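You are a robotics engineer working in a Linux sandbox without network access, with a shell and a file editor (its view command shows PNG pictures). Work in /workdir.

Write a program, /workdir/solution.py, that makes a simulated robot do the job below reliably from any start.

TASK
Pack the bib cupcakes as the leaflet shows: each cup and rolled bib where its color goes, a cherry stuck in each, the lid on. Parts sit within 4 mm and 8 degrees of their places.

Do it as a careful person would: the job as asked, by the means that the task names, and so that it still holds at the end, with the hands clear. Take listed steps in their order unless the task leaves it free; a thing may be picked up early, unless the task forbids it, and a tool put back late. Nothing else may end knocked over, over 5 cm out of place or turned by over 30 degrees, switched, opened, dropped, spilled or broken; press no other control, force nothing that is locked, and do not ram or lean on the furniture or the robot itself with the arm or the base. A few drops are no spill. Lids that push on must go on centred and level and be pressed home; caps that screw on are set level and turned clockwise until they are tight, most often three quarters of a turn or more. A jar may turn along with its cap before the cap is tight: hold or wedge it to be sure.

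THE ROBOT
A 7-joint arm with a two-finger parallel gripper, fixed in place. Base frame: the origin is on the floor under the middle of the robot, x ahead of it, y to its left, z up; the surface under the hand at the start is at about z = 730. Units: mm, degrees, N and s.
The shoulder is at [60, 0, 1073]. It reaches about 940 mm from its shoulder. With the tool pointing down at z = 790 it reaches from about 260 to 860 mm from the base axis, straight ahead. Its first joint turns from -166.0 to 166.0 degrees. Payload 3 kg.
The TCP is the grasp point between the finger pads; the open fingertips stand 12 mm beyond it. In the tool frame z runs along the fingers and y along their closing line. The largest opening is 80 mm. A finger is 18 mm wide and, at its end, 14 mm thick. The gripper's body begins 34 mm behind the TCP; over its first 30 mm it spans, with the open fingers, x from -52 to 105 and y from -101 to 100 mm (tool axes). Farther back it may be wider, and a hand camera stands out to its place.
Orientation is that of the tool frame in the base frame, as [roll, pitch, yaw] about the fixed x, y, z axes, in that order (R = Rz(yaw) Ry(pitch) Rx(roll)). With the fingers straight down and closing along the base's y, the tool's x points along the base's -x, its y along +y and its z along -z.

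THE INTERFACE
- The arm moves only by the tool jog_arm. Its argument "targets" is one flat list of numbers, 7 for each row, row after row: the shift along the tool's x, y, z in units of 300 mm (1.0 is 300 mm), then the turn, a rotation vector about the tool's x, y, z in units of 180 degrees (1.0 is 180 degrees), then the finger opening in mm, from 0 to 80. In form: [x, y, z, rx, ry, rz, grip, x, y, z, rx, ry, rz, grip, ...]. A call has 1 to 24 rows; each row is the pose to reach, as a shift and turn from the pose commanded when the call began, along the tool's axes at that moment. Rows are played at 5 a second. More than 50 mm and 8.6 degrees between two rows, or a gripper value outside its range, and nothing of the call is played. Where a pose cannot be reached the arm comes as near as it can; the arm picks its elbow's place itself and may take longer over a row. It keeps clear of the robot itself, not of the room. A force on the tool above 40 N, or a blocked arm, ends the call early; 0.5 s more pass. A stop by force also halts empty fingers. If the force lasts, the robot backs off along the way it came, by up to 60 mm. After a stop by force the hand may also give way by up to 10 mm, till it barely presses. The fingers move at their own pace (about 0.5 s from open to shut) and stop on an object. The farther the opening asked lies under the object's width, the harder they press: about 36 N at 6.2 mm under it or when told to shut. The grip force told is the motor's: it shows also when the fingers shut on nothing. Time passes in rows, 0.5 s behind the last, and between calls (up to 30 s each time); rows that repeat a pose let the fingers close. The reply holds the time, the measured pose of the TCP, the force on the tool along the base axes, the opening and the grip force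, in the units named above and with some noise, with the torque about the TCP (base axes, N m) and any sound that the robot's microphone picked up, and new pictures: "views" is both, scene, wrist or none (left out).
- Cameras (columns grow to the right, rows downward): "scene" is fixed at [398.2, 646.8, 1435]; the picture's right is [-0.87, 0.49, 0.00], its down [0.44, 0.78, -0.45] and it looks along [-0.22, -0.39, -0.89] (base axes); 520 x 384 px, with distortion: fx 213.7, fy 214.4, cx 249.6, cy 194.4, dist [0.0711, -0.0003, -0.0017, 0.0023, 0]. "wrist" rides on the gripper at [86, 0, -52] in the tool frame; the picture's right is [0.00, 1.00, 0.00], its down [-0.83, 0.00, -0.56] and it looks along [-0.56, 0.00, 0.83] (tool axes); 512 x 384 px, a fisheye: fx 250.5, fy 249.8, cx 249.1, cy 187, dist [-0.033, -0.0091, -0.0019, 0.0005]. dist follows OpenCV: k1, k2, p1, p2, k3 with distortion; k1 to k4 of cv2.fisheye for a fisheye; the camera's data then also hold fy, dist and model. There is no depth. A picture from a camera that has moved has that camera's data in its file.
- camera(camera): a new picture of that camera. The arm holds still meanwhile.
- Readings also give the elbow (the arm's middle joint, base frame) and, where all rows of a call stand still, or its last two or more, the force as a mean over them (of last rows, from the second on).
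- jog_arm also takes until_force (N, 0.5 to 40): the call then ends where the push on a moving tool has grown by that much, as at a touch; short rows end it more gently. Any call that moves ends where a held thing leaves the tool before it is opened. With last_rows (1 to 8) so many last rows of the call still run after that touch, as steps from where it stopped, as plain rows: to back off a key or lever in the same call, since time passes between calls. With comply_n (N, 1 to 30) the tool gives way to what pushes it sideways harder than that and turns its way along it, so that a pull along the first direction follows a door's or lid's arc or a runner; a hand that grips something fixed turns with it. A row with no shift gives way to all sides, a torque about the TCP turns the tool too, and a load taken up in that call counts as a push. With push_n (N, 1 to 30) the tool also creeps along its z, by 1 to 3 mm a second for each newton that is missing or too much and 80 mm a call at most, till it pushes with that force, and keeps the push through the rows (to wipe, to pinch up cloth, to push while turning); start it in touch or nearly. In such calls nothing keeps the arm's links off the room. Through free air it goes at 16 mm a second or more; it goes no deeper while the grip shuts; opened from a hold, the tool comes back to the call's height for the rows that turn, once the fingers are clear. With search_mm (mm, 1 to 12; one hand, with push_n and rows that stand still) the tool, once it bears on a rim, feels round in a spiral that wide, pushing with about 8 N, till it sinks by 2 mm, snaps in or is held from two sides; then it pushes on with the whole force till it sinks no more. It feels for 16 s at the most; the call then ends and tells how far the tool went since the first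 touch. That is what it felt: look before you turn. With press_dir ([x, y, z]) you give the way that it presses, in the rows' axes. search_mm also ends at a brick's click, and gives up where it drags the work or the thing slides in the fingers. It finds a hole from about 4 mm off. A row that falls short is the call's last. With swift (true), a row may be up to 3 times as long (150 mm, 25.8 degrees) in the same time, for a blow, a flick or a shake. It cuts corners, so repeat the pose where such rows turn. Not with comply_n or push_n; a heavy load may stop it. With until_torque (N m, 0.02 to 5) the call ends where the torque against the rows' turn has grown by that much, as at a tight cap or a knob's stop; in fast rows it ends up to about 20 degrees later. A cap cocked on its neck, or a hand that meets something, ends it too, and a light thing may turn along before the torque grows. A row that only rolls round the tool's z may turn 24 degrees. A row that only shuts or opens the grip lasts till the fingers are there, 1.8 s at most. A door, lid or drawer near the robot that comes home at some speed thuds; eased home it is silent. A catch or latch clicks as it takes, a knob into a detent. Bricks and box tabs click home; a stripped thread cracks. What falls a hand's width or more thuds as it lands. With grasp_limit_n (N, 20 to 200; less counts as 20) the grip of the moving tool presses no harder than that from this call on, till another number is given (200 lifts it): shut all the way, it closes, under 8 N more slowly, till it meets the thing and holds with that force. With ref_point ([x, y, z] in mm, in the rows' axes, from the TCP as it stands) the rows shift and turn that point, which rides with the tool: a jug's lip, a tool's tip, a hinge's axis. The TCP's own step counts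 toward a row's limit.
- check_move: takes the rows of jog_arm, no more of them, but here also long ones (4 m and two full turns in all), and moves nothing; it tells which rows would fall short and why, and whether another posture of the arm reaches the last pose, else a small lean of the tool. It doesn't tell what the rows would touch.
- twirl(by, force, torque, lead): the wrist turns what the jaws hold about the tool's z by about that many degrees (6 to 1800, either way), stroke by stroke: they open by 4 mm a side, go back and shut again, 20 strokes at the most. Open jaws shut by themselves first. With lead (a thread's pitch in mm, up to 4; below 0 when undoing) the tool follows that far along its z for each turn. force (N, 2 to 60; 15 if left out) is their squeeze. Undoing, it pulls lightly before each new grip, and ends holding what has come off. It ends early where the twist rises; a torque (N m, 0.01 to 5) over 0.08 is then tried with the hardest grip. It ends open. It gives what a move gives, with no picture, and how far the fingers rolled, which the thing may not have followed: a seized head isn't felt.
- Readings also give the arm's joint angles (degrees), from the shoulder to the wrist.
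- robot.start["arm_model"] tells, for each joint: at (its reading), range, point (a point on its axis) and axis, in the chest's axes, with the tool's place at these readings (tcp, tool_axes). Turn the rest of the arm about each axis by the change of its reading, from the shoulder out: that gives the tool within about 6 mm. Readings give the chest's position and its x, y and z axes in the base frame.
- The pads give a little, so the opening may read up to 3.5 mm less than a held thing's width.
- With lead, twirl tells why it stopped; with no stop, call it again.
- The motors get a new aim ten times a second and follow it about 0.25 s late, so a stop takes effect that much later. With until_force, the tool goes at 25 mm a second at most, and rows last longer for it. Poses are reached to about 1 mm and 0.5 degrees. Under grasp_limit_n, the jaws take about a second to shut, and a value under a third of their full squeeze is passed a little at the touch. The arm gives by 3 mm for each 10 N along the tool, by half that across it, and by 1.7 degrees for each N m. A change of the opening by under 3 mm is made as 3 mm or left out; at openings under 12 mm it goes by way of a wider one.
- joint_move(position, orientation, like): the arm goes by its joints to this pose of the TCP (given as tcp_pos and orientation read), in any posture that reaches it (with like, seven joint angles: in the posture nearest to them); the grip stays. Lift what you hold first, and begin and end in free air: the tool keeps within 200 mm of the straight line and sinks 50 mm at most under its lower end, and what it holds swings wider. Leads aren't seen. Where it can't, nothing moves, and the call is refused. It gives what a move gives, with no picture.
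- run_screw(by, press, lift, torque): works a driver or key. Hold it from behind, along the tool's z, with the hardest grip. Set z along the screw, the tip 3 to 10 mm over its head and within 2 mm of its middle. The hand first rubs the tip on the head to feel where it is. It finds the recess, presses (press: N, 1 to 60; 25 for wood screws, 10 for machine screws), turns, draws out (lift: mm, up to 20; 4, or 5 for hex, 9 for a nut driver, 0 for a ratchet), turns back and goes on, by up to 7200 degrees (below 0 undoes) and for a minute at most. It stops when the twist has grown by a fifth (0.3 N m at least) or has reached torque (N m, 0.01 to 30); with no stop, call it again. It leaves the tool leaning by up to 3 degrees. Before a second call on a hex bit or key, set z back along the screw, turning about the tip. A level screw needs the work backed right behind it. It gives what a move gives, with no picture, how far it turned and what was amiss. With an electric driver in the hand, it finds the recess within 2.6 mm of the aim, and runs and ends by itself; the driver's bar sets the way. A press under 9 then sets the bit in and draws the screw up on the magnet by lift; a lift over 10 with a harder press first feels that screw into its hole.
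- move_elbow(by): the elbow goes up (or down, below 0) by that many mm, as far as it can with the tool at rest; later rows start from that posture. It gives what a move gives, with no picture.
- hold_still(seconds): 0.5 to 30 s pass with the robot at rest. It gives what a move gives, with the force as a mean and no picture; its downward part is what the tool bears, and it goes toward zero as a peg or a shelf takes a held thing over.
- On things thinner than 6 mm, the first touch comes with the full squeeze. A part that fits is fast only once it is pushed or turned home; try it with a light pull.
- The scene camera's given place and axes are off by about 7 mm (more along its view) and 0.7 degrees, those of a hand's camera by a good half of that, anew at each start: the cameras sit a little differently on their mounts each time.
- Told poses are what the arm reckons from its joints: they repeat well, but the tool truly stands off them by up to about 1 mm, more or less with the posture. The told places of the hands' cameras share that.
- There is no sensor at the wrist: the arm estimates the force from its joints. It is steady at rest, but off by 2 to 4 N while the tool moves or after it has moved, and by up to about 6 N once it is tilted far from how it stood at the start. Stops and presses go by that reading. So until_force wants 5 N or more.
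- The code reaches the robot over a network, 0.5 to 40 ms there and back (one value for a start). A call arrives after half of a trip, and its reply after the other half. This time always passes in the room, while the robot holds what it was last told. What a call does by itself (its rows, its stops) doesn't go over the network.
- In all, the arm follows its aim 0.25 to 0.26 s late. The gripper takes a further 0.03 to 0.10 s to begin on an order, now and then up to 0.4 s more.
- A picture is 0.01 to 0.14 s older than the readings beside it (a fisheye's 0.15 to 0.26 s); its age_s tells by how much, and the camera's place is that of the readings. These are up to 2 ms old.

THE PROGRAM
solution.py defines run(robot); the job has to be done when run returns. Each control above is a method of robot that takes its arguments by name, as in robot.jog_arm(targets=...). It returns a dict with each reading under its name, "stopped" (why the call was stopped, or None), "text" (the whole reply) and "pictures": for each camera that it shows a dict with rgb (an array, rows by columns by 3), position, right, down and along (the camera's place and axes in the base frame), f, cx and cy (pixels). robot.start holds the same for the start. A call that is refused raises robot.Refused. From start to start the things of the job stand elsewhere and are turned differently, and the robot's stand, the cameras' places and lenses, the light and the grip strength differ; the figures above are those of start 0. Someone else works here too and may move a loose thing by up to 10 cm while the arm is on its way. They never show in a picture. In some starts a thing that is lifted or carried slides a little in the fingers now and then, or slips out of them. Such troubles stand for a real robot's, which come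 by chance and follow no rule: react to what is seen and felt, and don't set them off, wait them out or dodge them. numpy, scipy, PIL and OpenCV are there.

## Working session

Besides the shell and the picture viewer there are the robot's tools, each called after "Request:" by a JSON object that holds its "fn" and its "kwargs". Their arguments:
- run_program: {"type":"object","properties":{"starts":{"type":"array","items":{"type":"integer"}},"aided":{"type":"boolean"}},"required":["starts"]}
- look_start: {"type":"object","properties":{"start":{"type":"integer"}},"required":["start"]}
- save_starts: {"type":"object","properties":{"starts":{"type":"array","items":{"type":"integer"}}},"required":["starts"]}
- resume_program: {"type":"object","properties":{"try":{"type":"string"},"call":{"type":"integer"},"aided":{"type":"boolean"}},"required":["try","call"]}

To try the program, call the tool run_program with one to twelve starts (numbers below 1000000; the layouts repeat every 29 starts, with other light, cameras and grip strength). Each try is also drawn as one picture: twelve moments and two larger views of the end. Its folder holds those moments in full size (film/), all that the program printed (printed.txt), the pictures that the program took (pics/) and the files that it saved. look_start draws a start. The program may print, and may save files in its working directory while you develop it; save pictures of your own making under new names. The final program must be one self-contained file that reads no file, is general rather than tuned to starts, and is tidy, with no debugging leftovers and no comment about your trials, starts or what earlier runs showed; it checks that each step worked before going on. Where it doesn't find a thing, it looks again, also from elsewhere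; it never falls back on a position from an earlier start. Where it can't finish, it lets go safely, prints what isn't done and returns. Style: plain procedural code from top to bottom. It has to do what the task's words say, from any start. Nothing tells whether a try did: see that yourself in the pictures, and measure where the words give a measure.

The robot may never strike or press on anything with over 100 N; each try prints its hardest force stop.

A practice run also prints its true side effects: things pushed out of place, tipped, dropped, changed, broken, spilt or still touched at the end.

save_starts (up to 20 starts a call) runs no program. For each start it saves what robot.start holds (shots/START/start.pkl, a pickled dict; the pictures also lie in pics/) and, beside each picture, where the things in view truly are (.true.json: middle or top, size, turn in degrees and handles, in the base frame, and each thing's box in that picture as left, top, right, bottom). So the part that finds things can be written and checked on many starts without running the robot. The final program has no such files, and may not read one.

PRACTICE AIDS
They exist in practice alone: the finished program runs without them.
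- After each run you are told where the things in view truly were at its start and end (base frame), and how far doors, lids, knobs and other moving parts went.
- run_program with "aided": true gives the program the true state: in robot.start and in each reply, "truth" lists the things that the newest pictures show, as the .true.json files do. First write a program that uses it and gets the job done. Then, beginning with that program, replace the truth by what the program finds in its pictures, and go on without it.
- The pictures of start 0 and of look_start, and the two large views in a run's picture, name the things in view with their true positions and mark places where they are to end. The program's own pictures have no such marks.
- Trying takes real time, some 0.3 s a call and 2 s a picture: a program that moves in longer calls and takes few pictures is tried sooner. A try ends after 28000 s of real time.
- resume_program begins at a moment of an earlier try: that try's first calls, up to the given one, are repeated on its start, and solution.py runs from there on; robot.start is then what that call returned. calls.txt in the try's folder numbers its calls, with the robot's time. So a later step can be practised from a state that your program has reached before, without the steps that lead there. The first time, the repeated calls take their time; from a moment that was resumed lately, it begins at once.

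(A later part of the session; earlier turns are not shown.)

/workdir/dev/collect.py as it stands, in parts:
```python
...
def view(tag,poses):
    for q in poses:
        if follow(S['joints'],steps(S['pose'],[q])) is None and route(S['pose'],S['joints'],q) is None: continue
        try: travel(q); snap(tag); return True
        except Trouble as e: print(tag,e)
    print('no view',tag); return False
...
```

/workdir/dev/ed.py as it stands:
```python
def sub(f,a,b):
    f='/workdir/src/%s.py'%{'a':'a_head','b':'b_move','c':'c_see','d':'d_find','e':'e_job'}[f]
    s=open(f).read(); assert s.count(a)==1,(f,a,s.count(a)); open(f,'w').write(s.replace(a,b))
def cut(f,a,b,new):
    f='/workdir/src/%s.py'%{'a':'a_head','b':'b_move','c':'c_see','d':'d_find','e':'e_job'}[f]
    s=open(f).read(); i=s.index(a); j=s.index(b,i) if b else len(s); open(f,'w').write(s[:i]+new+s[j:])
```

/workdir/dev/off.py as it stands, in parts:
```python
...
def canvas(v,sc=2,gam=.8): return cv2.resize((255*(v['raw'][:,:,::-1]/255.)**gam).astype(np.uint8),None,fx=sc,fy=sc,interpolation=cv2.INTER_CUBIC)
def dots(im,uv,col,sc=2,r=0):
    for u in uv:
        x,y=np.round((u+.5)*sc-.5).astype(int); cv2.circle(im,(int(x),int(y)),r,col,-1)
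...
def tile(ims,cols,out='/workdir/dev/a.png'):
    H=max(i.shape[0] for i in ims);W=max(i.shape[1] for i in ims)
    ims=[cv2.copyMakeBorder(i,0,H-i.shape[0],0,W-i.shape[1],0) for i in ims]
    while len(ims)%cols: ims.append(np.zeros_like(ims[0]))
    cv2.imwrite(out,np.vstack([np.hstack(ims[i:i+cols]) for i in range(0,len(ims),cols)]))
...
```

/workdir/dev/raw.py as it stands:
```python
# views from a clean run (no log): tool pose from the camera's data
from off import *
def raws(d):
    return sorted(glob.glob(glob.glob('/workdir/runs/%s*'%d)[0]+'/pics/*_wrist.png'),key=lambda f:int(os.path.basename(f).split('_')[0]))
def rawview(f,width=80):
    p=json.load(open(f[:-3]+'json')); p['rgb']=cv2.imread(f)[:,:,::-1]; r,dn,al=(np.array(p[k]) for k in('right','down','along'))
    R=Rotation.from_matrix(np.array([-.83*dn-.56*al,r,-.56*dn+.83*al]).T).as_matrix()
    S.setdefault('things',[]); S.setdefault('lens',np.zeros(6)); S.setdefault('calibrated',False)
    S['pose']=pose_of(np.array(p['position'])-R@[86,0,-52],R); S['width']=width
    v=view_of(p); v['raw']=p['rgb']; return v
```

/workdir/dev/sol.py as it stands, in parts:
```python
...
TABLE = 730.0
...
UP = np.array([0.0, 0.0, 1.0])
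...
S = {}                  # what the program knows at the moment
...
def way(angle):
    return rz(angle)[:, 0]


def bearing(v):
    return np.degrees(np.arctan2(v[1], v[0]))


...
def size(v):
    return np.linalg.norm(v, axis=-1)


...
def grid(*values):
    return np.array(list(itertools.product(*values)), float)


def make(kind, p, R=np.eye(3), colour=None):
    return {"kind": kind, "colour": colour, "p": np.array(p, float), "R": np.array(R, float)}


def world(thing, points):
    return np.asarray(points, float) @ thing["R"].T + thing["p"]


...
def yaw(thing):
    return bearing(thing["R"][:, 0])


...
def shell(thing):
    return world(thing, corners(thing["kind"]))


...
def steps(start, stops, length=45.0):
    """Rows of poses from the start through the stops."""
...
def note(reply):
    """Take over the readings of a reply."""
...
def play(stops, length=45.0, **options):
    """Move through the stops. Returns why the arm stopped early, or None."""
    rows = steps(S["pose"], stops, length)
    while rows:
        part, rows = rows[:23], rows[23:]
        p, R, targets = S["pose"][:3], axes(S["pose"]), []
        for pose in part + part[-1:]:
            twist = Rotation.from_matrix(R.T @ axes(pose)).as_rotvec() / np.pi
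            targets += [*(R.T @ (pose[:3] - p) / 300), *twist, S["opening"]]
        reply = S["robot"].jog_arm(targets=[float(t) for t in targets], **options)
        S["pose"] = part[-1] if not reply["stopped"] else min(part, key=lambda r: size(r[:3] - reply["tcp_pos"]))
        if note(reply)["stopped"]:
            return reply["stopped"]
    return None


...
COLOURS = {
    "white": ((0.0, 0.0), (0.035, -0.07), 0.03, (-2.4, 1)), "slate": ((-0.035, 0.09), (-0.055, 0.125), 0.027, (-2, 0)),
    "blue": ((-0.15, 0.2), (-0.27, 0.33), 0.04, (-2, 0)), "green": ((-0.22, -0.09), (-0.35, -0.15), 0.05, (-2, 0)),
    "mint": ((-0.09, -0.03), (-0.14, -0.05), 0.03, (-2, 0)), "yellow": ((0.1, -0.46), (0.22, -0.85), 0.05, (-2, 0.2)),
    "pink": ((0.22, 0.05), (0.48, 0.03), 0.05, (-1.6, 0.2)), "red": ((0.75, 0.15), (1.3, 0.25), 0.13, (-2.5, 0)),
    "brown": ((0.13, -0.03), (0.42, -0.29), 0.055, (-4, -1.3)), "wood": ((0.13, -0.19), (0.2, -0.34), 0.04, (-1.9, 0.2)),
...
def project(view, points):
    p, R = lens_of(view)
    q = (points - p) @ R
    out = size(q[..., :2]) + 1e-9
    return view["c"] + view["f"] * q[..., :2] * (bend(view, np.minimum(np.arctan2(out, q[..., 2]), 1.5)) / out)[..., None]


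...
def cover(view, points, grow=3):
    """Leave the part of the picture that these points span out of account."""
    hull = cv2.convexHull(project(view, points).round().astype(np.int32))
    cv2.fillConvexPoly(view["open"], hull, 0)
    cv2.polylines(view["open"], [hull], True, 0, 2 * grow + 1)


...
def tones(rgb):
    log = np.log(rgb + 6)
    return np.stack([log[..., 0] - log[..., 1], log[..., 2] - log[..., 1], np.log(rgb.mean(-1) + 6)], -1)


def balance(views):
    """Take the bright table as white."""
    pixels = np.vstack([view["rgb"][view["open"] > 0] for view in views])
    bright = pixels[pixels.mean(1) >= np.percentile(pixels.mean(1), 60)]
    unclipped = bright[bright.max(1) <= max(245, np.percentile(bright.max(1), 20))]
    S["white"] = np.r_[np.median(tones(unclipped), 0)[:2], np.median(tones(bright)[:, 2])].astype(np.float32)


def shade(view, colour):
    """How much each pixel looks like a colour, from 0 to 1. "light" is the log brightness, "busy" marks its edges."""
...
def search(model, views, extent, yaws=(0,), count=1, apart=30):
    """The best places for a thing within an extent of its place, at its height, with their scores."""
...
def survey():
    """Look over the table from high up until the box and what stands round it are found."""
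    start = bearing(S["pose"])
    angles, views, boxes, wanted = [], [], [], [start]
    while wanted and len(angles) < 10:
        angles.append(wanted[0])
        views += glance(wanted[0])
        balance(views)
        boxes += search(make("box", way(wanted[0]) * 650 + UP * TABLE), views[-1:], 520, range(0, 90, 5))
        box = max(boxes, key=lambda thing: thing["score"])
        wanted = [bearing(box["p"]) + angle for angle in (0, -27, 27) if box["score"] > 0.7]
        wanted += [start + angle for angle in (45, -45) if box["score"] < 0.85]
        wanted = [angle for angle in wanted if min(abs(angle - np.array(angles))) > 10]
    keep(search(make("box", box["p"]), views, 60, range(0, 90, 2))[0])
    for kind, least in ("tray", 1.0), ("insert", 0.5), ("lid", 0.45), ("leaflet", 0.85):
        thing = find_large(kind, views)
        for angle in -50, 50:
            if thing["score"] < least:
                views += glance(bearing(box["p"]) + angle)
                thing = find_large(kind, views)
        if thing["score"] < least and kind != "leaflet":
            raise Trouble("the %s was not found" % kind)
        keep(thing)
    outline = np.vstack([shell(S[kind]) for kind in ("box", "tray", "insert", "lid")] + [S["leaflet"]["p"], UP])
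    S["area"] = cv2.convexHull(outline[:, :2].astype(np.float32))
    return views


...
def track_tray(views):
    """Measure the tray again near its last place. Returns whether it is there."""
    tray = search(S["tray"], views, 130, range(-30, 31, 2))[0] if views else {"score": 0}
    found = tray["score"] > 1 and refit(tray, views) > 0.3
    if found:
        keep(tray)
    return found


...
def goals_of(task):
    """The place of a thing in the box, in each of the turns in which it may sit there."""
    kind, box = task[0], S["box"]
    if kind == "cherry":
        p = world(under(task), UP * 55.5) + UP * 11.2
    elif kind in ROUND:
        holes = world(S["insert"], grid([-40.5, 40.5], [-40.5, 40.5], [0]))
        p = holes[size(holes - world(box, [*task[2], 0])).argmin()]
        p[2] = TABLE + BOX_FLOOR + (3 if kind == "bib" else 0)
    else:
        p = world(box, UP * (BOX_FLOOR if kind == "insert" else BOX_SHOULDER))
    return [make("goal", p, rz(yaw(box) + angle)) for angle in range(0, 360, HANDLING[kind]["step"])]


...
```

```bash
cd /workdir; cat src/c_see.py; cat dev/off.py dev/meas.py; ls runs | tail -14
```

```text
# ---------------------------------------------------------------- pictures

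# Colours against the white table, as log(red / green) and log(blue / green): the pale and the strong end of each,
# the spread round that line, and the range of log brightness.
COLOURS = {
    "white": ((0.0, 0.0), (0.035, -0.07), 0.03, (-2.4, 1)), "slate": ((-0.035, 0.09), (-0.055, 0.125), 0.027, (-2, 0)),
    "blue": ((-0.15, 0.2), (-0.27, 0.33), 0.04, (-2, 0)), "green": ((-0.22, -0.09), (-0.35, -0.15), 0.05, (-2, 0)),
    "mint": ((-0.09, -0.03), (-0.14, -0.05), 0.03, (-2, 0)), "yellow": ((0.1, -0.46), (0.22, -0.85), 0.05, (-2, 0.2)),
    "pink": ((0.22, 0.05), (0.48, 0.03), 0.05, (-1.6, 0.2)), "red": ((0.75, 0.15), (1.3, 0.25), 0.13, (-2.5, 0)),
    "brown": ((0.13, -0.03), (0.42, -0.29), 0.055, (-4, -1.3)), "wood": ((0.13, -0.19), (0.2, -0.34), 0.04, (-1.9, 0.2)),
}


def lens_of(view):
    """Place and axes of the camera, with the measured error of its mount."""
    return view["p"] + view["R"] @ S["lens"][:3], view["R"] @ turn(S["lens"][3:])


def bend(view, angle):
    k = view["dist"]
    return angle * (1 + k[0] * angle ** 2 + k[1] * angle ** 4 + k[2] * angle ** 6 + k[3] * angle ** 8)


def project(view, points):
    p, R = lens_of(view)
    q = (points - p) @ R
    out = size(q[..., :2]) + 1e-9
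    return view["c"] + view["f"] * q[..., :2] * (bend(view, np.minimum(np.arctan2(out, q[..., 2]), 1.5)) / out)[..., None]


def sample(image, pixels):
    """Values of an image at these places; 0 outside of it."""
    flat = pixels.reshape(-1, 2).astype(np.float32)
    padded = np.zeros((-(-max(len(flat), 1) // 512) * 512, 2), np.float32)
    padded[:len(flat)] = flat
    values = cv2.remap(image, padded.reshape(-1, 512, 2), None, cv2.INTER_LINEAR)
    return values.reshape(-1, *image.shape[2:])[:len(flat)].reshape(pixels.shape[:-1] + image.shape[2:])


def open_part(view):
    """The part of the picture that the hand does not cover."""
    height, width = view["rgb"].shape[:2]
    mask = np.zeros((height, width), np.uint8)
    cv2.circle(mask, (width // 2, height // 2), width // 2 - 6, 1, -1)
    mask[[0, 1, -2, -1]] = 0
    y = np.linspace(-110, 110, 23)
    body = project(view, world(view["tool"], np.c_[0 * y + 23, y, 0 * y - 33]))
    cv2.fillPoly(mask, [np.vstack([body, [[body[-1, 0], 999], [body[0, 0], 999]]]).round().astype(np.int32)], 0)
    pad = 1.0 if S["calibrated"] else 6.0
    outline = [(TIPS, 0, 14.2), (-6, 0, 15), (-20, 2, 28), (-36, 2, 40)]
    for side in -1, 1:
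        for pair in zip(outline, outline[1:]):
            points = np.vstack([grid([-9 - pad, 9 + pad], side * (view["width"] / 2 + np.array([inner - pad, outer + pad])),
                                     [z + pad]) for z, inner, outer in pair])
            hull = cv2.convexHull(project(view, world(view["tool"], points)).round().astype(np.int32))
            cv2.fillConvexPoly(mask, hull, 0)
    return mask.astype(np.float32)


def view_of(picture):
    view = {"rgb": cv2.GaussianBlur(picture["rgb"].astype(np.float32), (0, 0), 0.7),
            "p": np.array(picture["position"]), "R": np.array([picture[k] for k in ("right", "down", "along")]).T,
            "f": np.array([picture["f"], picture["fy"]]), "c": np.array([picture["cx"], picture["cy"]]),
            "dist": picture["dist"], "tool": tool_at(S["pose"]), "width": S["width"]}
    view["open"] = open_part(view)
    return view


def cover(view, points, grow=3):
    """Leave the part of the picture that these points span out of account."""
    hull = cv2.convexHull(project(view, points).round().astype(np.int32))
    cv2.fillConvexPoly(view["open"], hull, 0)
    cv2.polylines(view["open"], [hull], True, 0, 2 * grow + 1)


def look():
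    time.sleep(0.4)     # pictures come late: this one is to show the arm at rest
    return view_of(S["robot"].camera(camera="wrist")["pictures"]["wrist"])


def tones(rgb):
    log = np.log(rgb + 6)
    return np.stack([log[..., 0] - log[..., 1], log[..., 2] - log[..., 1], np.log(rgb.mean(-1) + 6)], -1)


def balance(views):
    """Take the bright table as white."""
    pixels = np.vstack([view["rgb"][view["open"] > 0] for view in views])
    bright = pixels[pixels.mean(1) >= np.percentile(pixels.mean(1), 60)]
    unclipped = bright[bright.max(1) <= max(245, np.percentile(bright.max(1), 20))]
    S["white"] = np.r_[np.median(tones(unclipped), 0)[:2], np.median(tones(bright)[:, 2])].astype(np.float32)


def shade(view, colour):
    """How much each pixel looks like a colour, from 0 to 1. "light" is the log brightness, "busy" marks its edges."""
    if "light" not in view:
        tone, odds = tones(cv2.GaussianBlur(view["rgb"], (0, 0), 0.6)) - S["white"], {}
        for key, (pale, strong, spread, (dark, bright)) in COLOURS.items():
            d, span = tone[..., :2] - np.float32(pale), np.float32(strong) - np.float32(pale)
            off = size(d - np.clip(d @ span / (span @ span), 0, 1)[..., None] * span) / spread
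            off = np.hypot(off, (tone[..., 2] - np.clip(tone[..., 2], dark, bright)) / 0.15)
            odds[key] = np.exp(-0.5 * off ** 1.5)
        total = sum(odds.values()) + 0.01
        view.update({key: value / total for key, value in odds.items()}, light=np.log(view["rgb"].mean(-1) + 6))
        view["busy"] = np.minimum(np.hypot(*np.gradient(tone[..., 2])) / 0.04, 1)
        view["rosy"], view["warm"] = view["red"] + view["pink"], np.ascontiguousarray(tone[..., 0])
    return view[colour]


# ---------------------------------------------------------------- fitting the edges of a thing

PROFILES = {"cup": [(20.8, 0), (26.8, 38)],
            "bib": [(18.2, 0.8), (24.1, 41.5), (19.1, 50), (12, 54.2), (5, 55.9)],
            "cherry": [(BALL * np.cos(a), BALL * np.sin(a)) for a in np.radians(np.arange(-85, 90, 10))]}


def line(a, b, outward, colour, count):
    """Edge points from a to b: places, directions along and across the edge, and the colour on the inner side."""
    a, b = np.array(a, float), np.array(b, float)
    points = a + (b - a) * ((np.arange(count) + 0.5) / count)[:, None]
    return points, np.tile(unit(b - a), (count, 1)), np.tile(np.array(outward, float), (count, 1)), colour


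def ring(middle, radius, sign, colour, count):
    across = np.array([way(a) for a in np.arange(count) * 360 / count])
    return middle + radius * across, np.cross(UP, across), sign * across, colour


def four_times(parts):
    return [(*(a @ rz(angle).T for a in part[:3]), part[3]) for angle in range(0, 360, 90) for part in parts]


def silhouette(kind, eye, colour, count):
    points = np.vstack([ring(UP * z, r, 1, colour, 48)[0] for r, z in PROFILES[kind]])
    middle = points.mean(0)
    q = (points - eye) @ align(UP, middle - eye)
    hull = points[cv2.convexHull((100 * q[:, :2] / q[:, 2:]).astype(np.float32), returnPoints=False)[:, 0]]
    hull = np.vstack([hull, hull[:1]])
    run = np.r_[0, np.cumsum(size(np.diff(unit(hull - eye), axis=0)))]
    points = np.stack([np.interp(np.arange(count) * run[-1] / count, run, hull[:, i]) for i in range(3)], -1)
    rays = unit(points - eye)
    along = unit(np.roll(rays, 1, 0) - np.roll(rays, -1, 0))
    across = np.cross(along, rays)
    return points, along, across * np.sign((across * (points - middle)).sum()), colour


def edges(thing, eye):
    """The edges of a thing in its own frame, as seen from a place in that frame."""
    kind = thing["kind"]
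    if kind == "tool":
        return [line((9, s * 48.9, -4), (9, s * 48.9, 8), (0, -s, 0), "light", 12) for s in (-1, 1)] + \
               [line((9, s * 41, 9.1), (9, s * 48, 9.1), (0, 0, -1), "light", 12) for s in (-1, 1)]
    if kind == "insert":
        return four_times([line((-74, -77.2, PLATE), (74, -77.2, PLATE), (0, -1, 0), "yellow", 30),
                           ring(np.array([40.5, 40.5, PLATE]), 26.1, -1, "yellow", 40)])
    if kind == "box":
        return four_times([line((-76, -77.9, BOX_TOP), (76, -77.9, BOX_TOP), (0, 1, 0), "light", 24),
                           line((-79, -81, BOX_TOP), (79, -81, BOX_TOP), (0, -1, 0), "light", 24),
                           line((-82, -84.5, 0), (82, -84.5, 0), (0, -1, -1), "pink", 24)])
    if kind == "tray":
        sides = four_times([line((-9, -11.2, 0), (9, -11.2, 0), (0, -1, 0), "wood", 6)])
        return [(points + (x, y, 20), *rest) for x, y in HOLDERS for points, *rest in sides]
    if kind == "lid":
        return four_times([line((s * 5.9, -40, 78), (s * 5.9, -82, 78), (s, 0, 0), "red", 16) for s in (-1, 1)]
                          + [line((s * 5.9, -84, 6), (s * 5.9, -84, 66), (s, 0, 0), "warm", 8) for s in (-1, 1)])
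    funnel = ring(UP * 55.5, 4.5, -1, "light", 48)
    if kind == "bib" and thing.get("packed"):
        return [funnel]     # its outline lies too near the rim of its cup
    parts = [silhouette(kind, eye, thing["colour"], 36 if kind == "cherry" else 90)]
    if kind == "bib" and between(eye - UP * 55.5, UP) < 66:
        parts.append(funnel)
    if thing["colour"] == "white" and between(eye - UP * 38, UP) < 60:
        parts += [ring(UP * 38, 25.3, -1, "light", 60), ring(UP * 38, 27.2, 1, "light", 40)]
    if kind == "cherry":
        side = unit(np.cross(UP, eye))
        parts += [line(s * side * 1.55 - UP * (BALL + 2), s * side * 1.55 - UP * (STICK - 1), s * side, "wood", 12)
                  for s in (-1, 1)]
        out = unit(np.cross(side, eye + UP * STICK))
        tip = 1.6 * out * np.sign(-out[2]) - UP * (STICK - 1.6)
        parts.append(line(tip - 0.4 * side, tip + 0.4 * side, -UP, "wood", 8))
    return parts


def hidden(thing, points, eye, inset):
    """Which points a thing hides from the eye."""
    start, step = local(thing, points), (eye - points) @ thing["R"] + 1e-9
    covered = np.zeros(len(points), bool)
    for middle, half in SOLIDS[thing["kind"]]:
        o, half = start - middle, np.array(half) - inset
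        if len(half) == 2:
            a, b, c = (step[:, :2] ** 2).sum(1), (o * step)[:, :2].sum(1), (o[:, :2] ** 2).sum(1) - half[0] ** 2
            root = np.sqrt(np.maximum(b * b - a * c, 0))
            one = np.c_[(-b - root) / a, (-half[1] - o[:, 2]) / step[:, 2]]
            two = np.c_[(-b + root) / a, (half[1] - o[:, 2]) / step[:, 2]]
        else:
            one, two = (-half - o) / step, (half - o) / step
        covered |= np.maximum(np.minimum(one, two).max(1), 0) < np.minimum(np.maximum(one, two).min(1), 1)
    return covered


def in_sight(view, points, thing):
    eye = lens_of(view)[0]
    seen = sample(view["open"], project(view, points)) > 0.99
    for other in S["things"]:
        itself = other["kind"] == thing["kind"] and size(middle_of(other) - middle_of(thing)) < 35
        if not itself and other["kind"] not in ("lid", "leaflet") and seen.any():
            seen &= ~hidden(other, points + 1.5 * unit(eye - points), eye, 0.0)
    return seen


def find_edges(view, thing, reach):
    """Search across each visible edge point. Gives points, image normals, pixel offsets (nan for none), pixels per mm."""
    eye = lens_of(view)[0]
    parts = edges(thing, local(thing, eye))
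    points = world(thing, np.vstack([part[0] for part in parts]))
    along, across = (np.vstack([part[i] for part in parts]) @ thing["R"].T for i in (1, 2))
    colours = np.concatenate([[part[3]] * len(part[0]) for part in parts])
    own = thing is view["tool"]
    seen = in_sight(view, points, thing) | own
    if thing["kind"] in ("box", "insert"):
        seen &= ~hidden(thing, points, eye, 0.3)
    if thing["kind"] in ("insert", "tray"):
        seen &= (across * unit(eye - points)).sum(1) < 0.1
    if thing["kind"] == "cherry":
        seen &= (colours == "red") | (size(np.cross(thing["p"] - points, unit(eye - points))) > BALL + 0.5)
    points, along, across, colours = points[seen], along[seen], across[seen], colours[seen]
    pixels = project(view, points)
    normal = unit(project(view, points + 0.1 * along) - pixels)[:, ::-1] * [1, -1]
    normal *= np.sign((normal * (project(view, points + 0.1 * across) - pixels)).sum(1))[:, None]
    scale = view["f"][0] / size(points - eye)
    if not len(points):
        return points, normal, scale, scale
    limit = np.maximum(reach * scale, 1.6)
    s = np.arange(-int(2 * limit.max()) - 6, int(2 * limit.max()) + 7) / 2
    where = pixels[:, None] + normal[:, None] * s[:, None]
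    free = (sample(view["open"], where) > 0.99) | own
    rgb = sample(view["rgb"], where)
    change = size(np.roll(rgb, 1, 1) - np.roll(rgb, -1, 1))
    match = np.zeros(change.shape)
    for colour in set(colours):
        value = sample(shade(view, colour), where[colours == colour])
        if colour in ("light", "warm"):
            match[colours == colour] = np.clip(12 * (np.roll(value, 2, 1) - np.roll(value, -2, 1)), 0, 1)
        else:
            match[colours == colour] = np.roll(value, 4, 1) - np.roll(value, -4, 1)
    if thing["kind"] in ROUND and reach < 4.5:
        shaded = (local(thing, points)[:, 2] < 36) & (colours != "wood")
        match = np.maximum(match, 0.4 * (change > 5) * shaded[:, None])
    before, after = np.roll(change, 1, 1), np.roll(change, -1, 1)
    good = (change >= before) & (change >= after) & (change > 3) & (match > 0.3) & (abs(s) <= limit[:, None]) \
        & np.roll(free, 3, 1) & np.roll(free, -3, 1)
    score = good * match * np.sqrt(change) * (1.3 - abs(s) / limit[:, None])
    best = np.arange(len(points)), score.argmax(1)
    offset = s[best[1]] + 0.25 * (before - after)[best] / np.minimum((before + after - 2 * change)[best], -1e-6)
    return points, normal, np.where(score[best] > 0, offset, np.nan), scale


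def fit(thing, views, spread, reach=8.0, frame=None, lens=False, pads=False):
    """Move a thing until its edges match the pictures. Returns the share of the visible edge points that match.

    spread is how far it may be off along and about the axes of the frame, by default level ones through its place.
    With lens, the camera's mount is fitted too; with pads, the open fingers help with that.
    """
    prior = 1 / np.r_[spread, [8, 8, 8, 1, 1, 1] if lens else []] ** 2
    total, share = np.zeros(len(prior)), 0.0
    for near in np.geomspace(reach, 1.2, 7).tolist() + [1.2] * 2:
        rows, misses, weights, matched = [], [], [], []
        pivot, R = (frame["p"], frame["R"]) if frame else (thing["p"], np.eye(3))
        for view, shape in [(v, thing) for v in views] + [(v, v["tool"]) for v in views if pads]:
            points, normal, offset, scale = find_edges(view, shape, near)
            matched += list(abs(offset) < np.maximum(1.0 * scale, 0.8))
            points, normal, offset, scale = (a[np.isfinite(offset)] for a in (points, normal, offset, scale))
            pixels, columns = project(view, points), []
            for step in list(R.T) + [np.cross(axis, points - pivot) * np.pi / 180 for axis in R.T]:
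                columns.append(project(view, points + 0.01 * step * (shape is thing)) - pixels)
            for step in np.eye(6) if lens else []:
                S["lens"] += 0.01 * step
                columns.append(project(view, points) - pixels)
                S["lens"] -= 0.01 * step
            rows.append((np.array(columns) * normal).sum(-1).T * 100)
            misses.append(offset)
            weights.append((1 if shape is thing else 3) / (1 + (offset / np.maximum(0.35 * near * scale, 0.5)) ** 2))
        rows, misses, weights = np.vstack(rows), np.concatenate(misses), np.concatenate(weights)
        if len(misses) < 8:
            return 0.0
        change = np.linalg.solve(rows.T * weights @ rows + np.diag(prior), rows.T * weights @ misses - prior * total)
        total += change
        thing["p"] = pivot + R @ change[:3] + turn(R @ change[3:6]) @ (thing["p"] - pivot)
        thing["R"] = turn(R @ change[3:6]) @ thing["R"]
        if lens:
            S["lens"] += change[6:]
        share = np.sum(matched) / max(len(matched), 20)
    return share


# ---------------------------------------------------------------- searching for things

def probes(thing):
    """Where a thing shows which colour: colour, weight and points, each from the thing's place."""
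    kind = thing["kind"]
    if kind == "leaflet":
        def face(x, up):
            return grid(x, up, [0]) @ thing["R"].T
        return [("rosy", 0.5, face(range(107, 190, 10), [73])), ("rosy", 0.4, face([147], [35, 55, 91, 111])),
                ("rosy", -0.6, face([125, 170], [55, 91])), ("rosy", 0.2, face([-50, 49], [91])),
                ("yellow", 0.5, face([-75, -52, -30], [212])), ("busy", 0.2, face([-160, -140], [55, 73]))]
    if kind == "tray":
        inner, outer = (np.vstack([grid([-x, x], range(-160, 161, 40), [10]), grid(range(-100, 101, 40), [-y, y], [10])])
                        for x, y in ((124, 179), (138, 193)))
        return [("slate", 1, inner), ("slate", -0.7, outer), ("slate", 0.5, grid([-60, 0, 60], [-120, -40, 40, 100], [10])),
                ("wood", 0.6, np.vstack([grid([x - 5, x + 5], [y - 5, y + 5], [15]) for x, y in HOLDERS]))]
    if kind in ("box", "insert", "lid"):
        side = np.linspace(-70, 70, 8)
        parts = {"box": [("pink", 1.2, grid(side, [84], [11])), ("pink", -1.2, grid(side, [104], [11])),
                         ("pink", -1.2, grid([0, 40], [40], [11])), ("busy", 0.6, grid(side, [79.5], [BOX_TOP]))],
                 "insert": [("yellow", 1, np.vstack([grid(side, [72], [PLATE]), grid([0], [25, 50], [PLATE])])),
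                            ("yellow", -1, grid([30, 50], [30, 50], [PLATE])),
                            ("yellow", -0.5, grid(side, [88], [PLATE]))],
                 "lid": [("red", 1, grid([0], range(10, 81, 10), [78])), ("red", 0.3, grid([0], [85], [30, 60])),
                         ("red", -1, grid([-18, 18], [45, 70], [78]))]}[kind]
        bibs = [task for task in packed() if task[0] == "bib" and kind == "box"]
        parts = [(colour, weight, np.vstack([points @ rz(a).T for a in range(0, 360, 90)]))
                 for colour, weight, points in parts]
        return parts + [(colour, 0.3, grid([-12, 12], [-12, 12], [54]) + [*place, 0]) for _, colour, place in bibs]
    pitch = 4 if kind == "cherry" else 9
    shape = make(kind, [0, 0, 0], thing["R"])
    height = 0 if kind == "cherry" else shell(shape)[:, 2].mean().round()
    flat = grid(pitch * np.arange(-9, 10), pitch * np.arange(-9, 10), [height])
    solid = np.vstack([flat + UP * z for z in ((-12, 0, 12) if pitch == 9 else (0,))])
    gap = distance(shape, flat)
    parts = [(thing["colour"], 1, solid[distance(shape, solid) < -2.5]),
             (thing["colour"], -1, flat[(gap > 0.8 * pitch) & (gap < 1.8 * pitch)])]
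    if thing["colour"] == "white":
        parts.append(("busy", 0.5, world(shape, ring(UP * 38, 26.5, 1, None, 16)[0]).round() // 6 * 6 + 3))
    return parts


def search(model, views, extent, yaws=(0,), count=1, apart=30):
    """The best places for a thing within an extent of its place, at its height, with their scores."""
    pitch = 2.0 if model["kind"] == "cherry" else 3.0
    parts = probes(model)
    own = yaw(model) if model["kind"] in ("box", "insert", "lid", "tray") else 0
    margin = int(max(size(part[2][:, :2]).max() for part in parts) / pitch) + 2
    inner = int(extent / pitch)
    ticks = pitch * np.arange(-inner - margin, inner + margin + 1)
    plane = np.stack([*np.meshgrid(ticks, ticks, indexing="ij"), np.zeros((len(ticks),) * 2)], -1) + model["p"]
    scores = np.zeros((len(yaws), 2 * inner + 1, 2 * inner + 1), np.float32)
    for z in {z for part in parts for z in part[2][:, 2]}:
        pixels = [project(view, plane + UP * z) for view in views]
        weights = [sample(view["open"], q) * (300 / size(plane - view["p"])) ** 3 for view, q in zip(views, pixels)]
        for colour, weight, points in parts:
            if z in points[:, 2]:
                seen = sum(w * sample(shade(view, colour), q) for view, q, w in zip(views, pixels, weights))
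                seen = cv2.GaussianBlur((seen / (sum(weights) + 1e-3)).astype(np.float32), (0, 0), 0.8)
                seen *= weight / len(points)
                for score, angle in zip(scores, yaws):
                    for i, j in (points[points[:, 2] == z] @ rz(own + angle).T / pitch).round().astype(int)[:, :2] + margin:
                        score += seen[i:i + len(score), j:j + len(score)]
    plane, best, found = plane[margin:-margin, margin:-margin], scores.max(0), []
    for _ in range(count):
        i, j = np.unravel_index(best.argmax(), best.shape)
        found.append(dict(model, p=plane[i, j], R=rz(yaws[scores[:, i, j].argmax()]) @ model["R"], score=best[i, j]))
        best[size(plane - plane[i, j]) < apart] = -9
    return found

# offline helpers: load recorded runs as views
import sys,os,glob,pickle,json,time,numpy as np,cv2
np.set_printoptions(suppress=True,precision=1,linewidth=170)
src=''.join(open(f).read() for f in sorted(glob.glob('/workdir/src/*.py'))); open('/workdir/dev/sol.py','w').write(src)
sys.path.insert(0,'/workdir/dev')
import sol; from sol import *
KIND={'cupcake box':'box','card insert':'insert','clear lid':'lid','baking cup':'cup','rolled bib':'bib','felt cherry pick':'cherry','bib tray':'tray','bib cupcake leaflet':'leaflet'}
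class Fake: pass
def open_run(d):
    L=pickle.load(open(d+'/log.pkl','rb')); R=Fake(); R.start=L[0]; begin(R)
    files=sorted(glob.glob(d+'/pics/*_wrist.png'),key=lambda f:int(os.path.basename(f).split('_')[0])); E=[]; last=None
    for e in L:
        if 'orientation' in e: last=e
        if 'wrist' in e['pictures']: e['last']=last; e['file']=files[len(E)] if len(E)<len(files) else None; E.append(e)
    return E
def get(e):
    note(e['last']); p=dict(e['pictures']['wrist']); p['rgb']=cv2.imread(e['file'])[:,:,::-1]
    v=view_of(p); v['truth']=e.get('truth',[]); v['tag']=e['tag']; v['raw']=p['rgb']; return v
def from_truth(t):
    k=KIND.get(t['name']); c=np.array(t['centre'],float); R=rz(t['yaw'])
    if k=='cherry':
        if t['tilt']<20: return make(k,c+UP*12.6,colour='red')
        R=R@turn([t['tilt'],0,0]); return make(k,np.r_[(c+R[:,2]*12.7)[:2],743.7],R,'red')
    if k: return make(k,c-UP*{'box':18,'insert':24,'lid':48,'cup':19,'bib':28,'tray':9,'leaflet':0}[k],R)
def truth(v,k=None): return [x for x in map(from_truth,v['truth']) if x and (k is None or x['kind']==k)]
def canvas(v,sc=2,gam=.8): return cv2.resize((255*(v['raw'][:,:,::-1]/255.)**gam).astype(np.uint8),None,fx=sc,fy=sc,interpolation=cv2.INTER_CUBIC)
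def dots(im,uv,col,sc=2,r=0):
    for u in uv:
        x,y=np.round((u+.5)*sc-.5).astype(int); cv2.circle(im,(int(x),int(y)),r,col,-1)
def show(im,v,t,sc=2,r=1):
    P,n,o,s=find_edges(v,t,1.2); uv=project(v,P); ok=abs(o)<np.maximum(s,.8)
    dots(im,uv[ok],(0,255,0),sc,r); dots(im,uv[~ok],(255,0,255),sc,r)
def tile(ims,cols,out='/workdir/dev/a.png'):
    H=max(i.shape[0] for i in ims);W=max(i.shape[1] for i in ims)
    ims=[cv2.copyMakeBorder(i,0,H-i.shape[0],0,W-i.shape[1],0) for i in ims]
    while len(ims)%cols: ims.append(np.zeros_like(ims[0]))
    cv2.imwrite(out,np.vstack([np.hstack(ims[i:i+cols]) for i in range(0,len(ims),cols)]))
RUNS=sorted(glob.glob('/workdir/runs/01[12]_*'))
CAL=pickle.load(open('/workdir/dev/cal.pkl','rb')) if os.path.exists('/workdir/dev/cal.pkl') else {}
def prep(d,cal=True):
    E=open_run(d)
    if cal: S['lens']=CAL[d].copy(); S['calibrated']=True
    V=[get(e) for e in E]; balance([v for v in V if v['tag']=='survey']); return V
def coloured(v,things):
    for t in things:
        if t['kind'] in('cup','bib'):
            P=world(t,grid([-10,0,10],[-10,0,10],[38 if t['kind']=='cup' else 48])); cs=('white','brown') if t['kind']=='cup' else ('blue','green','yellow','pink')
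            t['colour']=max(cs,key=lambda c:sum(sample(shade(w,c)*w['open'],project(w,P)).sum() for w in v))
    return things
import numpy as np,sys
def check(D):
    for k,(box,ins,lid,cups,bibs,cher) in D.items():
        a=np.radians(box[2]); R=np.array([[np.cos(a),-np.sin(a)],[np.sin(a),np.cos(a)]]); c=np.array(box[:2])
        def off(P):
            q=(np.array(P,float).reshape(-1,2)-c)@R
            assert len({tuple(np.sign(x)) for x in q})==len(q)
            return '%.1f(%d)'%(np.linalg.norm(abs(q)-40.5,axis=1).max(),len(q))
        w=lambda x:abs((x-box[2]+45)%90-45)
        print(k,'insert %.1f/%d deg'%(np.linalg.norm(ins[:2]-c),w(ins[2])),'lid %.1f/%d deg'%(np.linalg.norm(lid[:2]-c),w(lid[2])),'cups',off(cups),'bibs',off(bibs),'cherries',off(cher))
if __name__=='__main__': check({
256:((370,615,-173),(371,615,7),(370,614,-83),(325,652,335,571,407,661,416,580),(416,580,334,571,406,661,325,651),(406,660,334,572,325,650,416,579)),
257:((484,500,-157),(484,500,23),(485,500,-67),(431,521,505,553,463,447,537,480),(537,479,462,446,505,554,432,522),(537,480,431,521,506,554,463,446)),
258:((373,534,53),(373,534,-127),(373,533,-37),(430,542,366,591,381,476,316,525),(315,525,366,590,380,475,430,540),(367,590,380,476,315,524,431,541)),
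259:((481,522,-138),(481,521,42),(481,522,-48),(424,523,484,579,479,465,538,520),(538,519,480,464,484,578,423,523),(484,579,423,524,538,520,479,464)),
260:((485,597,-135),(484,596,45),(484,596,45),(428,595,485,654,485,539,542,596),(542,596,483,539,485,652,426,595),(543,596,426,594,483,540,486,653)),
261:((386,505,91),(386,505,-88),(386,506,-89),(426,547,427,465,344,545,348,463),(348,464,344,544,427,465,425,548),(425,547,343,545,427,464,349,464)),
262:((446,438,128),(446,438,-52),(447,438,-52),(453,495,503,430,389,444,439,379),(439,378,390,443,503,431,453,495),(503,430,390,443,439,379,454,495)),
263:((376,544,170),(377,545,-11),(375,544,-10),(344,592,424,577,330,513,408,498),(409,498,330,512,423,576,346,592),(330,513,409,497,422,576,345,592)),
264:((332,527,40),(332,527,-140),(333,526,-50),(274,533,326,470,337,584,389,522),(275,533,337,583,326,469,388,522),(275,532,387,521,326,468,336,584)),
265:((344,576,-106),(345,576,-106),(344,576,-106),(296,547,317,625,372,526,395,604),(394,604,372,525,317,625,294,547),(294,548,317,625,393,604,373,526)),
266:((367,552,107),(368,553,-73),(367,551,17),(395,602,419,525,318,580,341,502),(340,502,317,579,418,524,395,602),(417,524,317,580,395,603,340,503)),
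267:((282,507,133),(282,506,-47),(282,507,-47),(225,508,338,503,279,450),(280,449,224,509,339,504,285,565),(224,509,285,564,339,503,280,448)),
})
041_start1013
041_start1014
042_start256
042_start257
042_start258
042_start259
042_start260
042_start261
042_start262
042_start263
042_start264
042_start265
042_start266
042_start267
```

```bash
cd /workdir/dev; cat > s1.py <<'E'
from raw import *
import sys
from multiprocessing import Pool
def one(d):
    S.clear()
    F=raws(d)
    V=[]
    for f in F[:8]:
        v=rawview(f)
        if v['tool']['p'][2]<1040: break
        V.append(v)
    V=V[:4]
    balance(V)
    boxes=[search(make('box',way(bearing(v['tool']['p']))*650+UP*TABLE),[v],520,range(0,90,5))[0] for v in V]
    box=max(boxes,key=lambda t:t['score'])
    T=search(make('tray',box['p']),V,500,range(0,360,4),count=3,apart=100)
    # flipped
    t=T[0]; fl=search(t,V,60,range(170,191,2))[0]
    # without the tray in view
    for v in V: cover(v,shell(t),4)
    n=search(make('tray',box['p']),V,500,range(0,360,4))[0]
    return d,len(V),[round(float(x['score']),2) for x in T],round(float(fl['score']),2),round(float(n['score']),2)
S['things']=[]
D=[os.path.basename(d) for d in sorted(glob.glob('/workdir/runs/042_*')+glob.glob('/workdir/runs/037_*')+glob.glob('/workdir/runs/036_*'))]
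with Pool(4) as p:
    for r in p.imap(one,D): print(r,flush=True)
E
nproc; timeout 560 python s1.py
```

```text
2
('036_start232', 4, [1.3, 0.77, 0.7], 0.84, 0.48)multiprocessing.pool.RemoteTraceback: 
"""
Traceback (most recent call last):
  File "/workdir/dev/s1.py", line 13, in one
    balance(V)
    ~~~~~~~^^^
  File "/workdir/dev/sol.py", line 491, in balance
    pixels = np.vstack([view["rgb"][view["open"] > 0] for view in views])
ValueError: need at least one array to concatenate
"""

The above exception was the direct cause of the following exception:

Traceback (most recent call last):
  File "/workdir/dev/s1.py", line 26, in <module>
    for r in p.imap(one,D): print(r,flush=True)
             ~~~~~~^^^^^^^
ValueError: need at least one array to concatenate
```

```bash
cd /workdir/dev; ls ../runs/036_start233/pics | head -5; ls ../runs/036_start233/pics | wc -l; sed -i "s/        if v\['tool'\]\['p'\]\[2\]<1040: break/        if v['tool']['p'][2]<1040: continue/; s/    V=V\[:4\]/    V=V[:4]\n    if not V: return d,None/; s/Pool(4)/Pool(2)/" s1.py; timeout 560 python s1.py
```

```text
000_scene.json
000_scene.png
000_wrist.json
000_wrist.png
003_wrist.json
226
('036_start232', 4, [1.3, 0.77, 0.7], 0.84, 0.48)
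('036_start233', 4, [1.34, 0.79, 0.65], 0.9, 0.35)
('036_start234', 4, [1.37, 0.8, 0.71], 0.93, 0.42)
('036_start235', 4, [1.42, 0.78, 0.73], 0.93, 0.44)
('036_start236', 3, [1.28, 0.8, 0.7], 0.79, 0.44)
('036_start237', 4, [1.33, 0.77, 0.66], 0.84, 0.39)
('036_start238', 4, [1.43, 0.72, 0.72], 1.03, 0.43)
('036_start239', 3, [1.31, 0.91, 0.67], 0.95, 0.57)
('036_start240', 4, [1.34, 0.87, 0.76], 0.91, 0.51)
('036_start241', 3, [1.32, 0.75, 0.72], 0.84, 0.38)
('036_start242', 4, [1.38, 0.87, 0.83], 0.96, 0.56)
('036_start243', 3, [1.29, 0.76, 0.76], 0.91, 0.39)
('037_start244', 3, [1.4, 0.84, 0.71], 0.87, 0.54)
('037_start245', 3, [1.26, 0.64, 0.64], 0.91, 0.42)
('037_start246', 4, [1.48, 0.84, 0.77], 0.98, 0.49)
('037_start247', 4, [1.24, 0.74, 0.74], 0.91, 0.3)
('037_start248', 4, [1.03, 0.65, 0.63], 0.66, 0.35)
('037_start249', 3, [1.39, 0.75, 0.69], 0.97, 0.36)
('037_start250', 3, [1.27, 0.68, 0.68], 0.92, 0.38)
('037_start251', 4, [1.27, 0.74, 0.69], 0.91, 0.41)
('037_start252', 3, [1.37, 0.79, 0.75], 0.93, 0.38)
('037_start253', 4, [1.41, 0.82, 0.65], 0.92, 0.4)
('037_start254', 4, [1.16, 0.78, 0.72], 0.77, 0.58)
('037_start255', 3, [1.34, 0.78, 0.69], 0.86, 0.43)
('042_start256', 3, [1.34, 0.8, 0.8], 0.91, 0.79)
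('042_start257', 3, [1.26, 0.71, 0.64], 0.81, 0.38)
('042_start258', 4, [1.22, 0.73, 0.69], 0.94, 0.3)
('042_start259', 4, [0.98, 0.62, 0.55], 0.72, 0.62)
('042_start260', 4, [1.16, 0.71, 0.67], 0.79, 0.61)
('042_start261', 4, [1.24, 0.71, 0.64], 0.81, 0.55)
('042_start262', 4, [1.42, 0.82, 0.69], 1.0, 0.49)
('042_start263', 3, [1.43, 0.79, 0.71], 0.94, 0.34)
('042_start264', 4, [1.41, 0.84, 0.76], 0.92, 0.58)
('042_start265', 4, [1.37, 0.84, 0.74], 0.9, 0.5)
('042_start266', 4, [1.11, 1.03, 0.96], 0.72, 1.03)
('042_start267', 4, [1.29, 0.72, 0.66], 0.93, 0.39)
```

```bash
cd /workdir/dev; cat > s2.py <<'E'
from raw import *
for d in ['042_start266']:
    S.clear(); F=raws(d); V=[]
    for f in F[:8]:
        v=rawview(f)
        if v['tool']['p'][2]>1040: V.append(v); print(os.path.basename(f),v['tool']['p'])
    balance(V); print(S['white']*100)
    boxes=[search(make('box',way(bearing(v['tool']['p']))*650+UP*TABLE),[v],520,range(0,90,5))[0] for v in V]
    box=max(boxes,key=lambda t:t['score'])
    T=search(make('tray',box['p']),V,500,range(0,360,4),count=3,apart=100)
    ims=[]
    for v in V[:4]:
        im=canvas(v,1)
        for t,c in zip(T,[(0,255,0),(255,0,255),(0,0,255)]): dots(im,project(v,shell(t)),c,1,1)
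        ims+= [im, cv2.cvtColor((255*shade(v,'slate')).astype(np.uint8),cv2.COLOR_GRAY2BGR)]
    print([(t['p'],yaw(t),t['score']) for t in T])
    tile(ims,4)
E
python s2.py; cat ../runs/042_start266/printed.txt
```

```text
000_wrist.png [ 436.9  210.5 1068.1]
002_wrist.png [ 404.9  195.3 1060.4]
004_wrist.png [ 254.   371.6 1060.1]
008_wrist.png [  56.7  445.8 1059. ]
012_wrist.png [ 448.1   45.6 1059.6]
016_wrist.png [-121.8  432.7 1059.5]
[  7.2 -10.  544.4]
[(array([660.4, 372.4, 730. ]), np.float64(-44.00000000000002), np.float32(1.1633586)), (array([840.4, 570.4, 730. ]), np.float64(140.0), np.float32(0.92083156)), (array([-83.6, 867.4, 730. ]), np.float64(112.0), np.float32(0.76576465))]
Trouble: the yellow bib is not where it was.
Trouble: row 1 steps farther than a row can; nothing moved.
The box is packed.
```

View /workdir/dev/a.png

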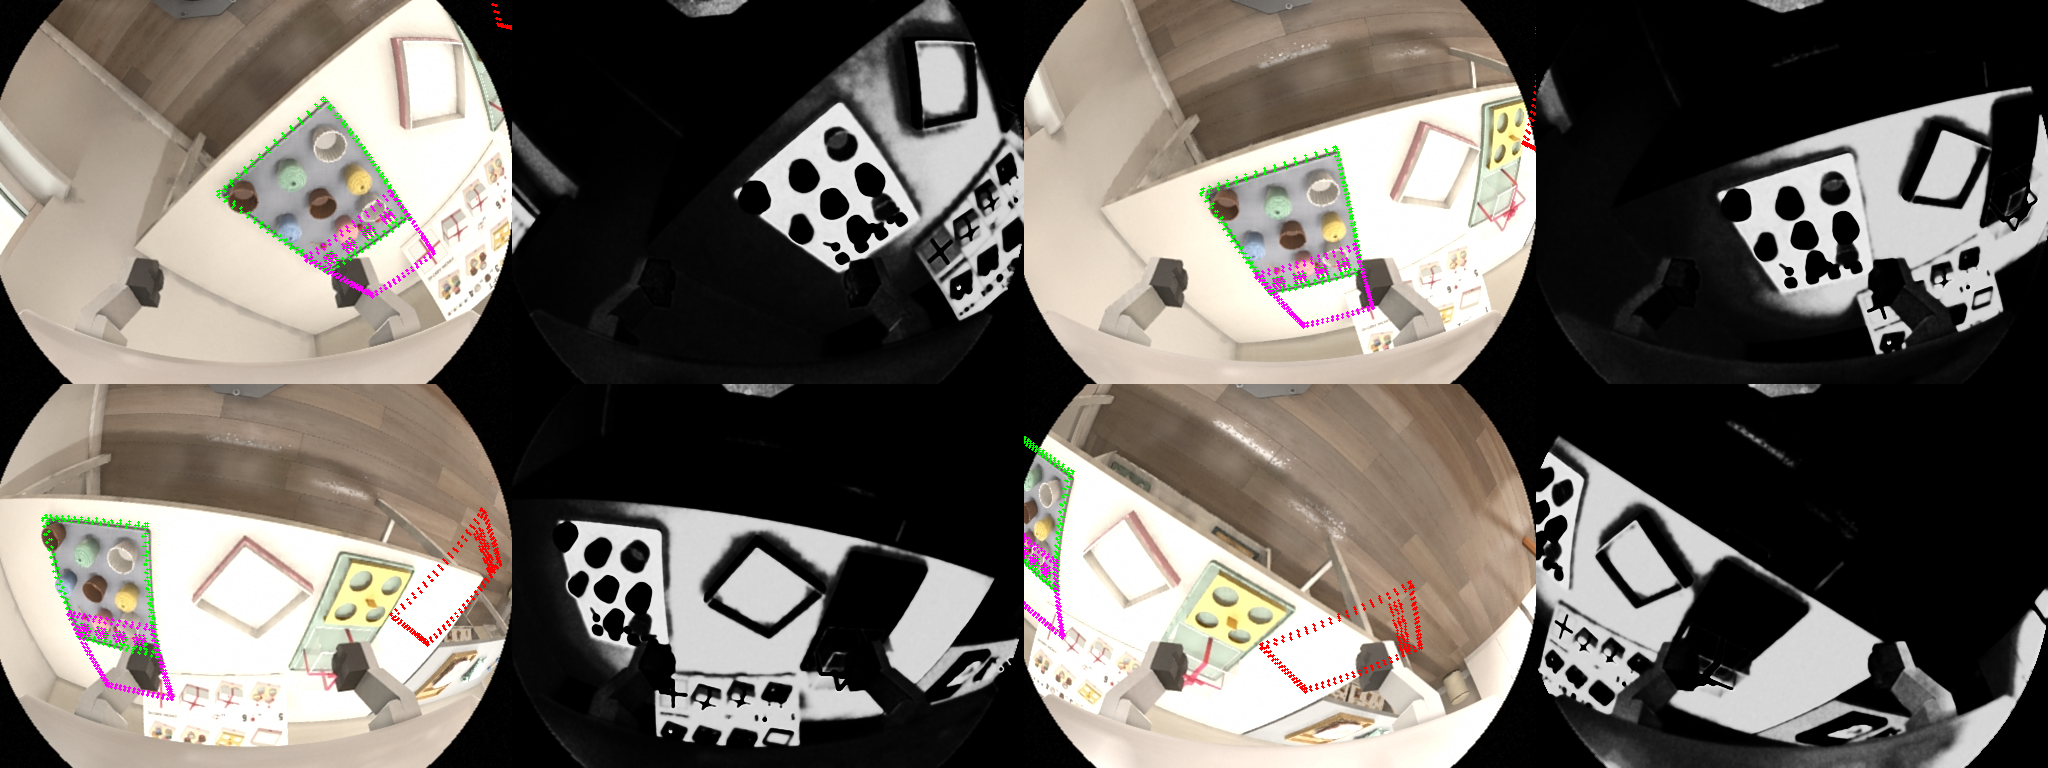

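```bash
cd /workdir/dev; cat > e45.py <<'E'
from ed import *
sub('c','''        for key, (pale, strong, spread, (dark, bright)) in COLOURS.items():
''','''        tone[view["rgb"].min(-1) > 236, :2] = 0     # what is overexposed has lost the cast of the light
        for key, (pale, strong, spread, (dark, bright)) in COLOURS.items():
''')
sub('d','''        if thing["score"] < least and kind != "leaflet":''','''        if thing["score"] < 0.85 * least and kind != "leaflet":''')
sub('d','''    found = tray["score"] > 1 and refit''','''    found = tray["score"] > 0.85 and refit''')
sub('b','''        if note(reply)["stopped"]:
            return reply["stopped"]
''','''        if note(reply)["stopped"]:
            return reply["stopped"]
        rows = steps(S["pose"], rows, length)
''')
sub('e','''        holes = world(S["insert"], grid([-40.5, 40.5], [-40.5, 40.5], [0]))
        p = holes[size(holes - world(box, [*task[2], 0])).argmin()]
''','''        place, holes = world(box, [*task[2], 0]), world(S["insert"], grid([-40.5, 40.5], [-40.5, 40.5], [0]))
        p = (place + holes[size(holes - place).argmin()]) / 2       # the insert has a little play in the box
''')
E
python e45.py; sed -i "s#D=\[.*#D=[os.path.basename(d) for d in sorted(glob.glob('/workdir/runs/042_*')+glob.glob('/workdir/runs/037_*'))]#" s1.py; timeout 560 python s1.py
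```

```text
('037_start244', 3, [1.4, 0.84, 0.71], 0.87, 0.54)
('037_start245', 3, [1.26, 0.64, 0.64], 0.91, 0.42)
('037_start246', 4, [1.48, 0.84, 0.77], 0.98, 0.49)
('037_start247', 4, [1.24, 0.74, 0.74], 0.91, 0.3)
('037_start248', 4, [1.03, 0.65, 0.63], 0.66, 0.35)
('037_start249', 3, [1.39, 0.75, 0.69], 0.97, 0.33)
('037_start250', 3, [1.27, 0.68, 0.67], 0.92, 0.3)
('037_start251', 4, [1.27, 0.74, 0.69], 0.91, 0.41)
('037_start252', 3, [1.37, 0.79, 0.75], 0.93, 0.38)
('037_start253', 4, [1.41, 0.81, 0.65], 0.92, 0.4)
('037_start254', 4, [1.16, 0.78, 0.72], 0.77, 0.58)
('037_start255', 3, [1.34, 0.78, 0.69], 0.86, 0.43)
('042_start256', 3, [1.34, 0.8, 0.8], 0.91, 0.52)
('042_start257', 3, [1.26, 0.71, 0.64], 0.81, 0.38)
('042_start258', 4, [1.22, 0.73, 0.69], 0.94, 0.3)
('042_start259', 4, [0.98, 0.55, 0.55], 0.72, 0.36)
('042_start260', 4, [1.16, 0.71, 0.68], 0.79, 0.6)
('042_start261', 4, [1.24, 0.71, 0.65], 0.81, 0.4)
('042_start262', 4, [1.42, 0.82, 0.69], 1.0, 0.47)
('042_start263', 3, [1.43, 0.79, 0.71], 0.94, 0.34)
('042_start264', 4, [1.41, 0.85, 0.76], 0.92, 0.57)
('042_start265', 4, [1.37, 0.84, 0.74], 0.9, 0.5)
('042_start266', 4, [1.19, 0.73, 0.71], 0.82, 0.56)
('042_start267', 4, [1.29, 0.72, 0.66], 0.93, 0.39)
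```

```bash
cd /workdir/dev; cat > s3.py <<'E'
from raw import *
import collections
for d in ['042_start266','042_start259','042_start256']:
    S.clear(); F=raws(d); V=[rawview(f) for f in F]
    balance([v for v in V[:8] if v['tool']['p'][2]>1040])
    C=collections.Counter(); tot=0
    for v in V[::3]:
        m=(v['rgb'].min(-1)>236)&(v['open']>0); tot+=(v['open']>0).sum()
        w=dict(v); w['rgb']=v['rgb']
        tone=tones(cv2.GaussianBlur(v['rgb'],(0,0),.6))-S['white']; odds={}
        for key,(pale,strong,spread,(dark,bright)) in COLOURS.items():
            dd,span=tone[...,:2]-np.float32(pale),np.float32(strong)-np.float32(pale)
            off=size(dd-np.clip(dd@span/(span@span),0,1)[...,None]*span)/spread
            off=np.hypot(off,(tone[...,2]-np.clip(tone[...,2],dark,bright))/.15); odds[key]=np.exp(-.5*off**1.5)
        T=sum(odds.values())+.01
        for k in odds: C[k]+=((odds[k]/T>.5)&m).sum()
    print(d,S['white'][:2]*100,{k:round(100*x/tot,3) for k,x in C.items()})
E
python s3.py
cat > s4.py <<'E'
from raw import *
ims=[]
for n in range(256,268):
    F=raws('042_start%d'%n); ims.append(cv2.imread(F[-1]))
tile(ims,4)
E
python s4.py
```

```text
042_start266 [  7.2 -10. ] {'white': np.float64(0.0), 'slate': np.float64(11.486), 'blue': np.float64(0.0), 'green': np.float64(0.0), 'mint': np.float64(0.134), 'yellow': np.float64(0.0), 'pink': np.float64(0.0), 'red': np.float64(0.0), 'brown': np.float64(0.0), 'wood': np.float64(0.0)}
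042_start259 [ 7.8 -9.3] {'white': np.float64(0.0), 'slate': np.float64(0.506), 'blue': np.float64(0.0), 'green': np.float64(0.0), 'mint': np.float64(0.016), 'yellow': np.float64(0.0), 'pink': np.float64(0.0), 'red': np.float64(0.0), 'brown': np.float64(0.0), 'wood': np.float64(0.0)}
042_start256 [  3.8 -10.3] {'white': np.float64(0.281), 'slate': np.float64(4.603), 'blue': np.float64(0.0), 'green': np.float64(0.0), 'mint': np.float64(0.0), 'yellow': np.float64(0.0), 'pink': np.float64(0.0), 'red': np.float64(0.0), 'brown': np.float64(0.0), 'wood': np.float64(0.0)}
```

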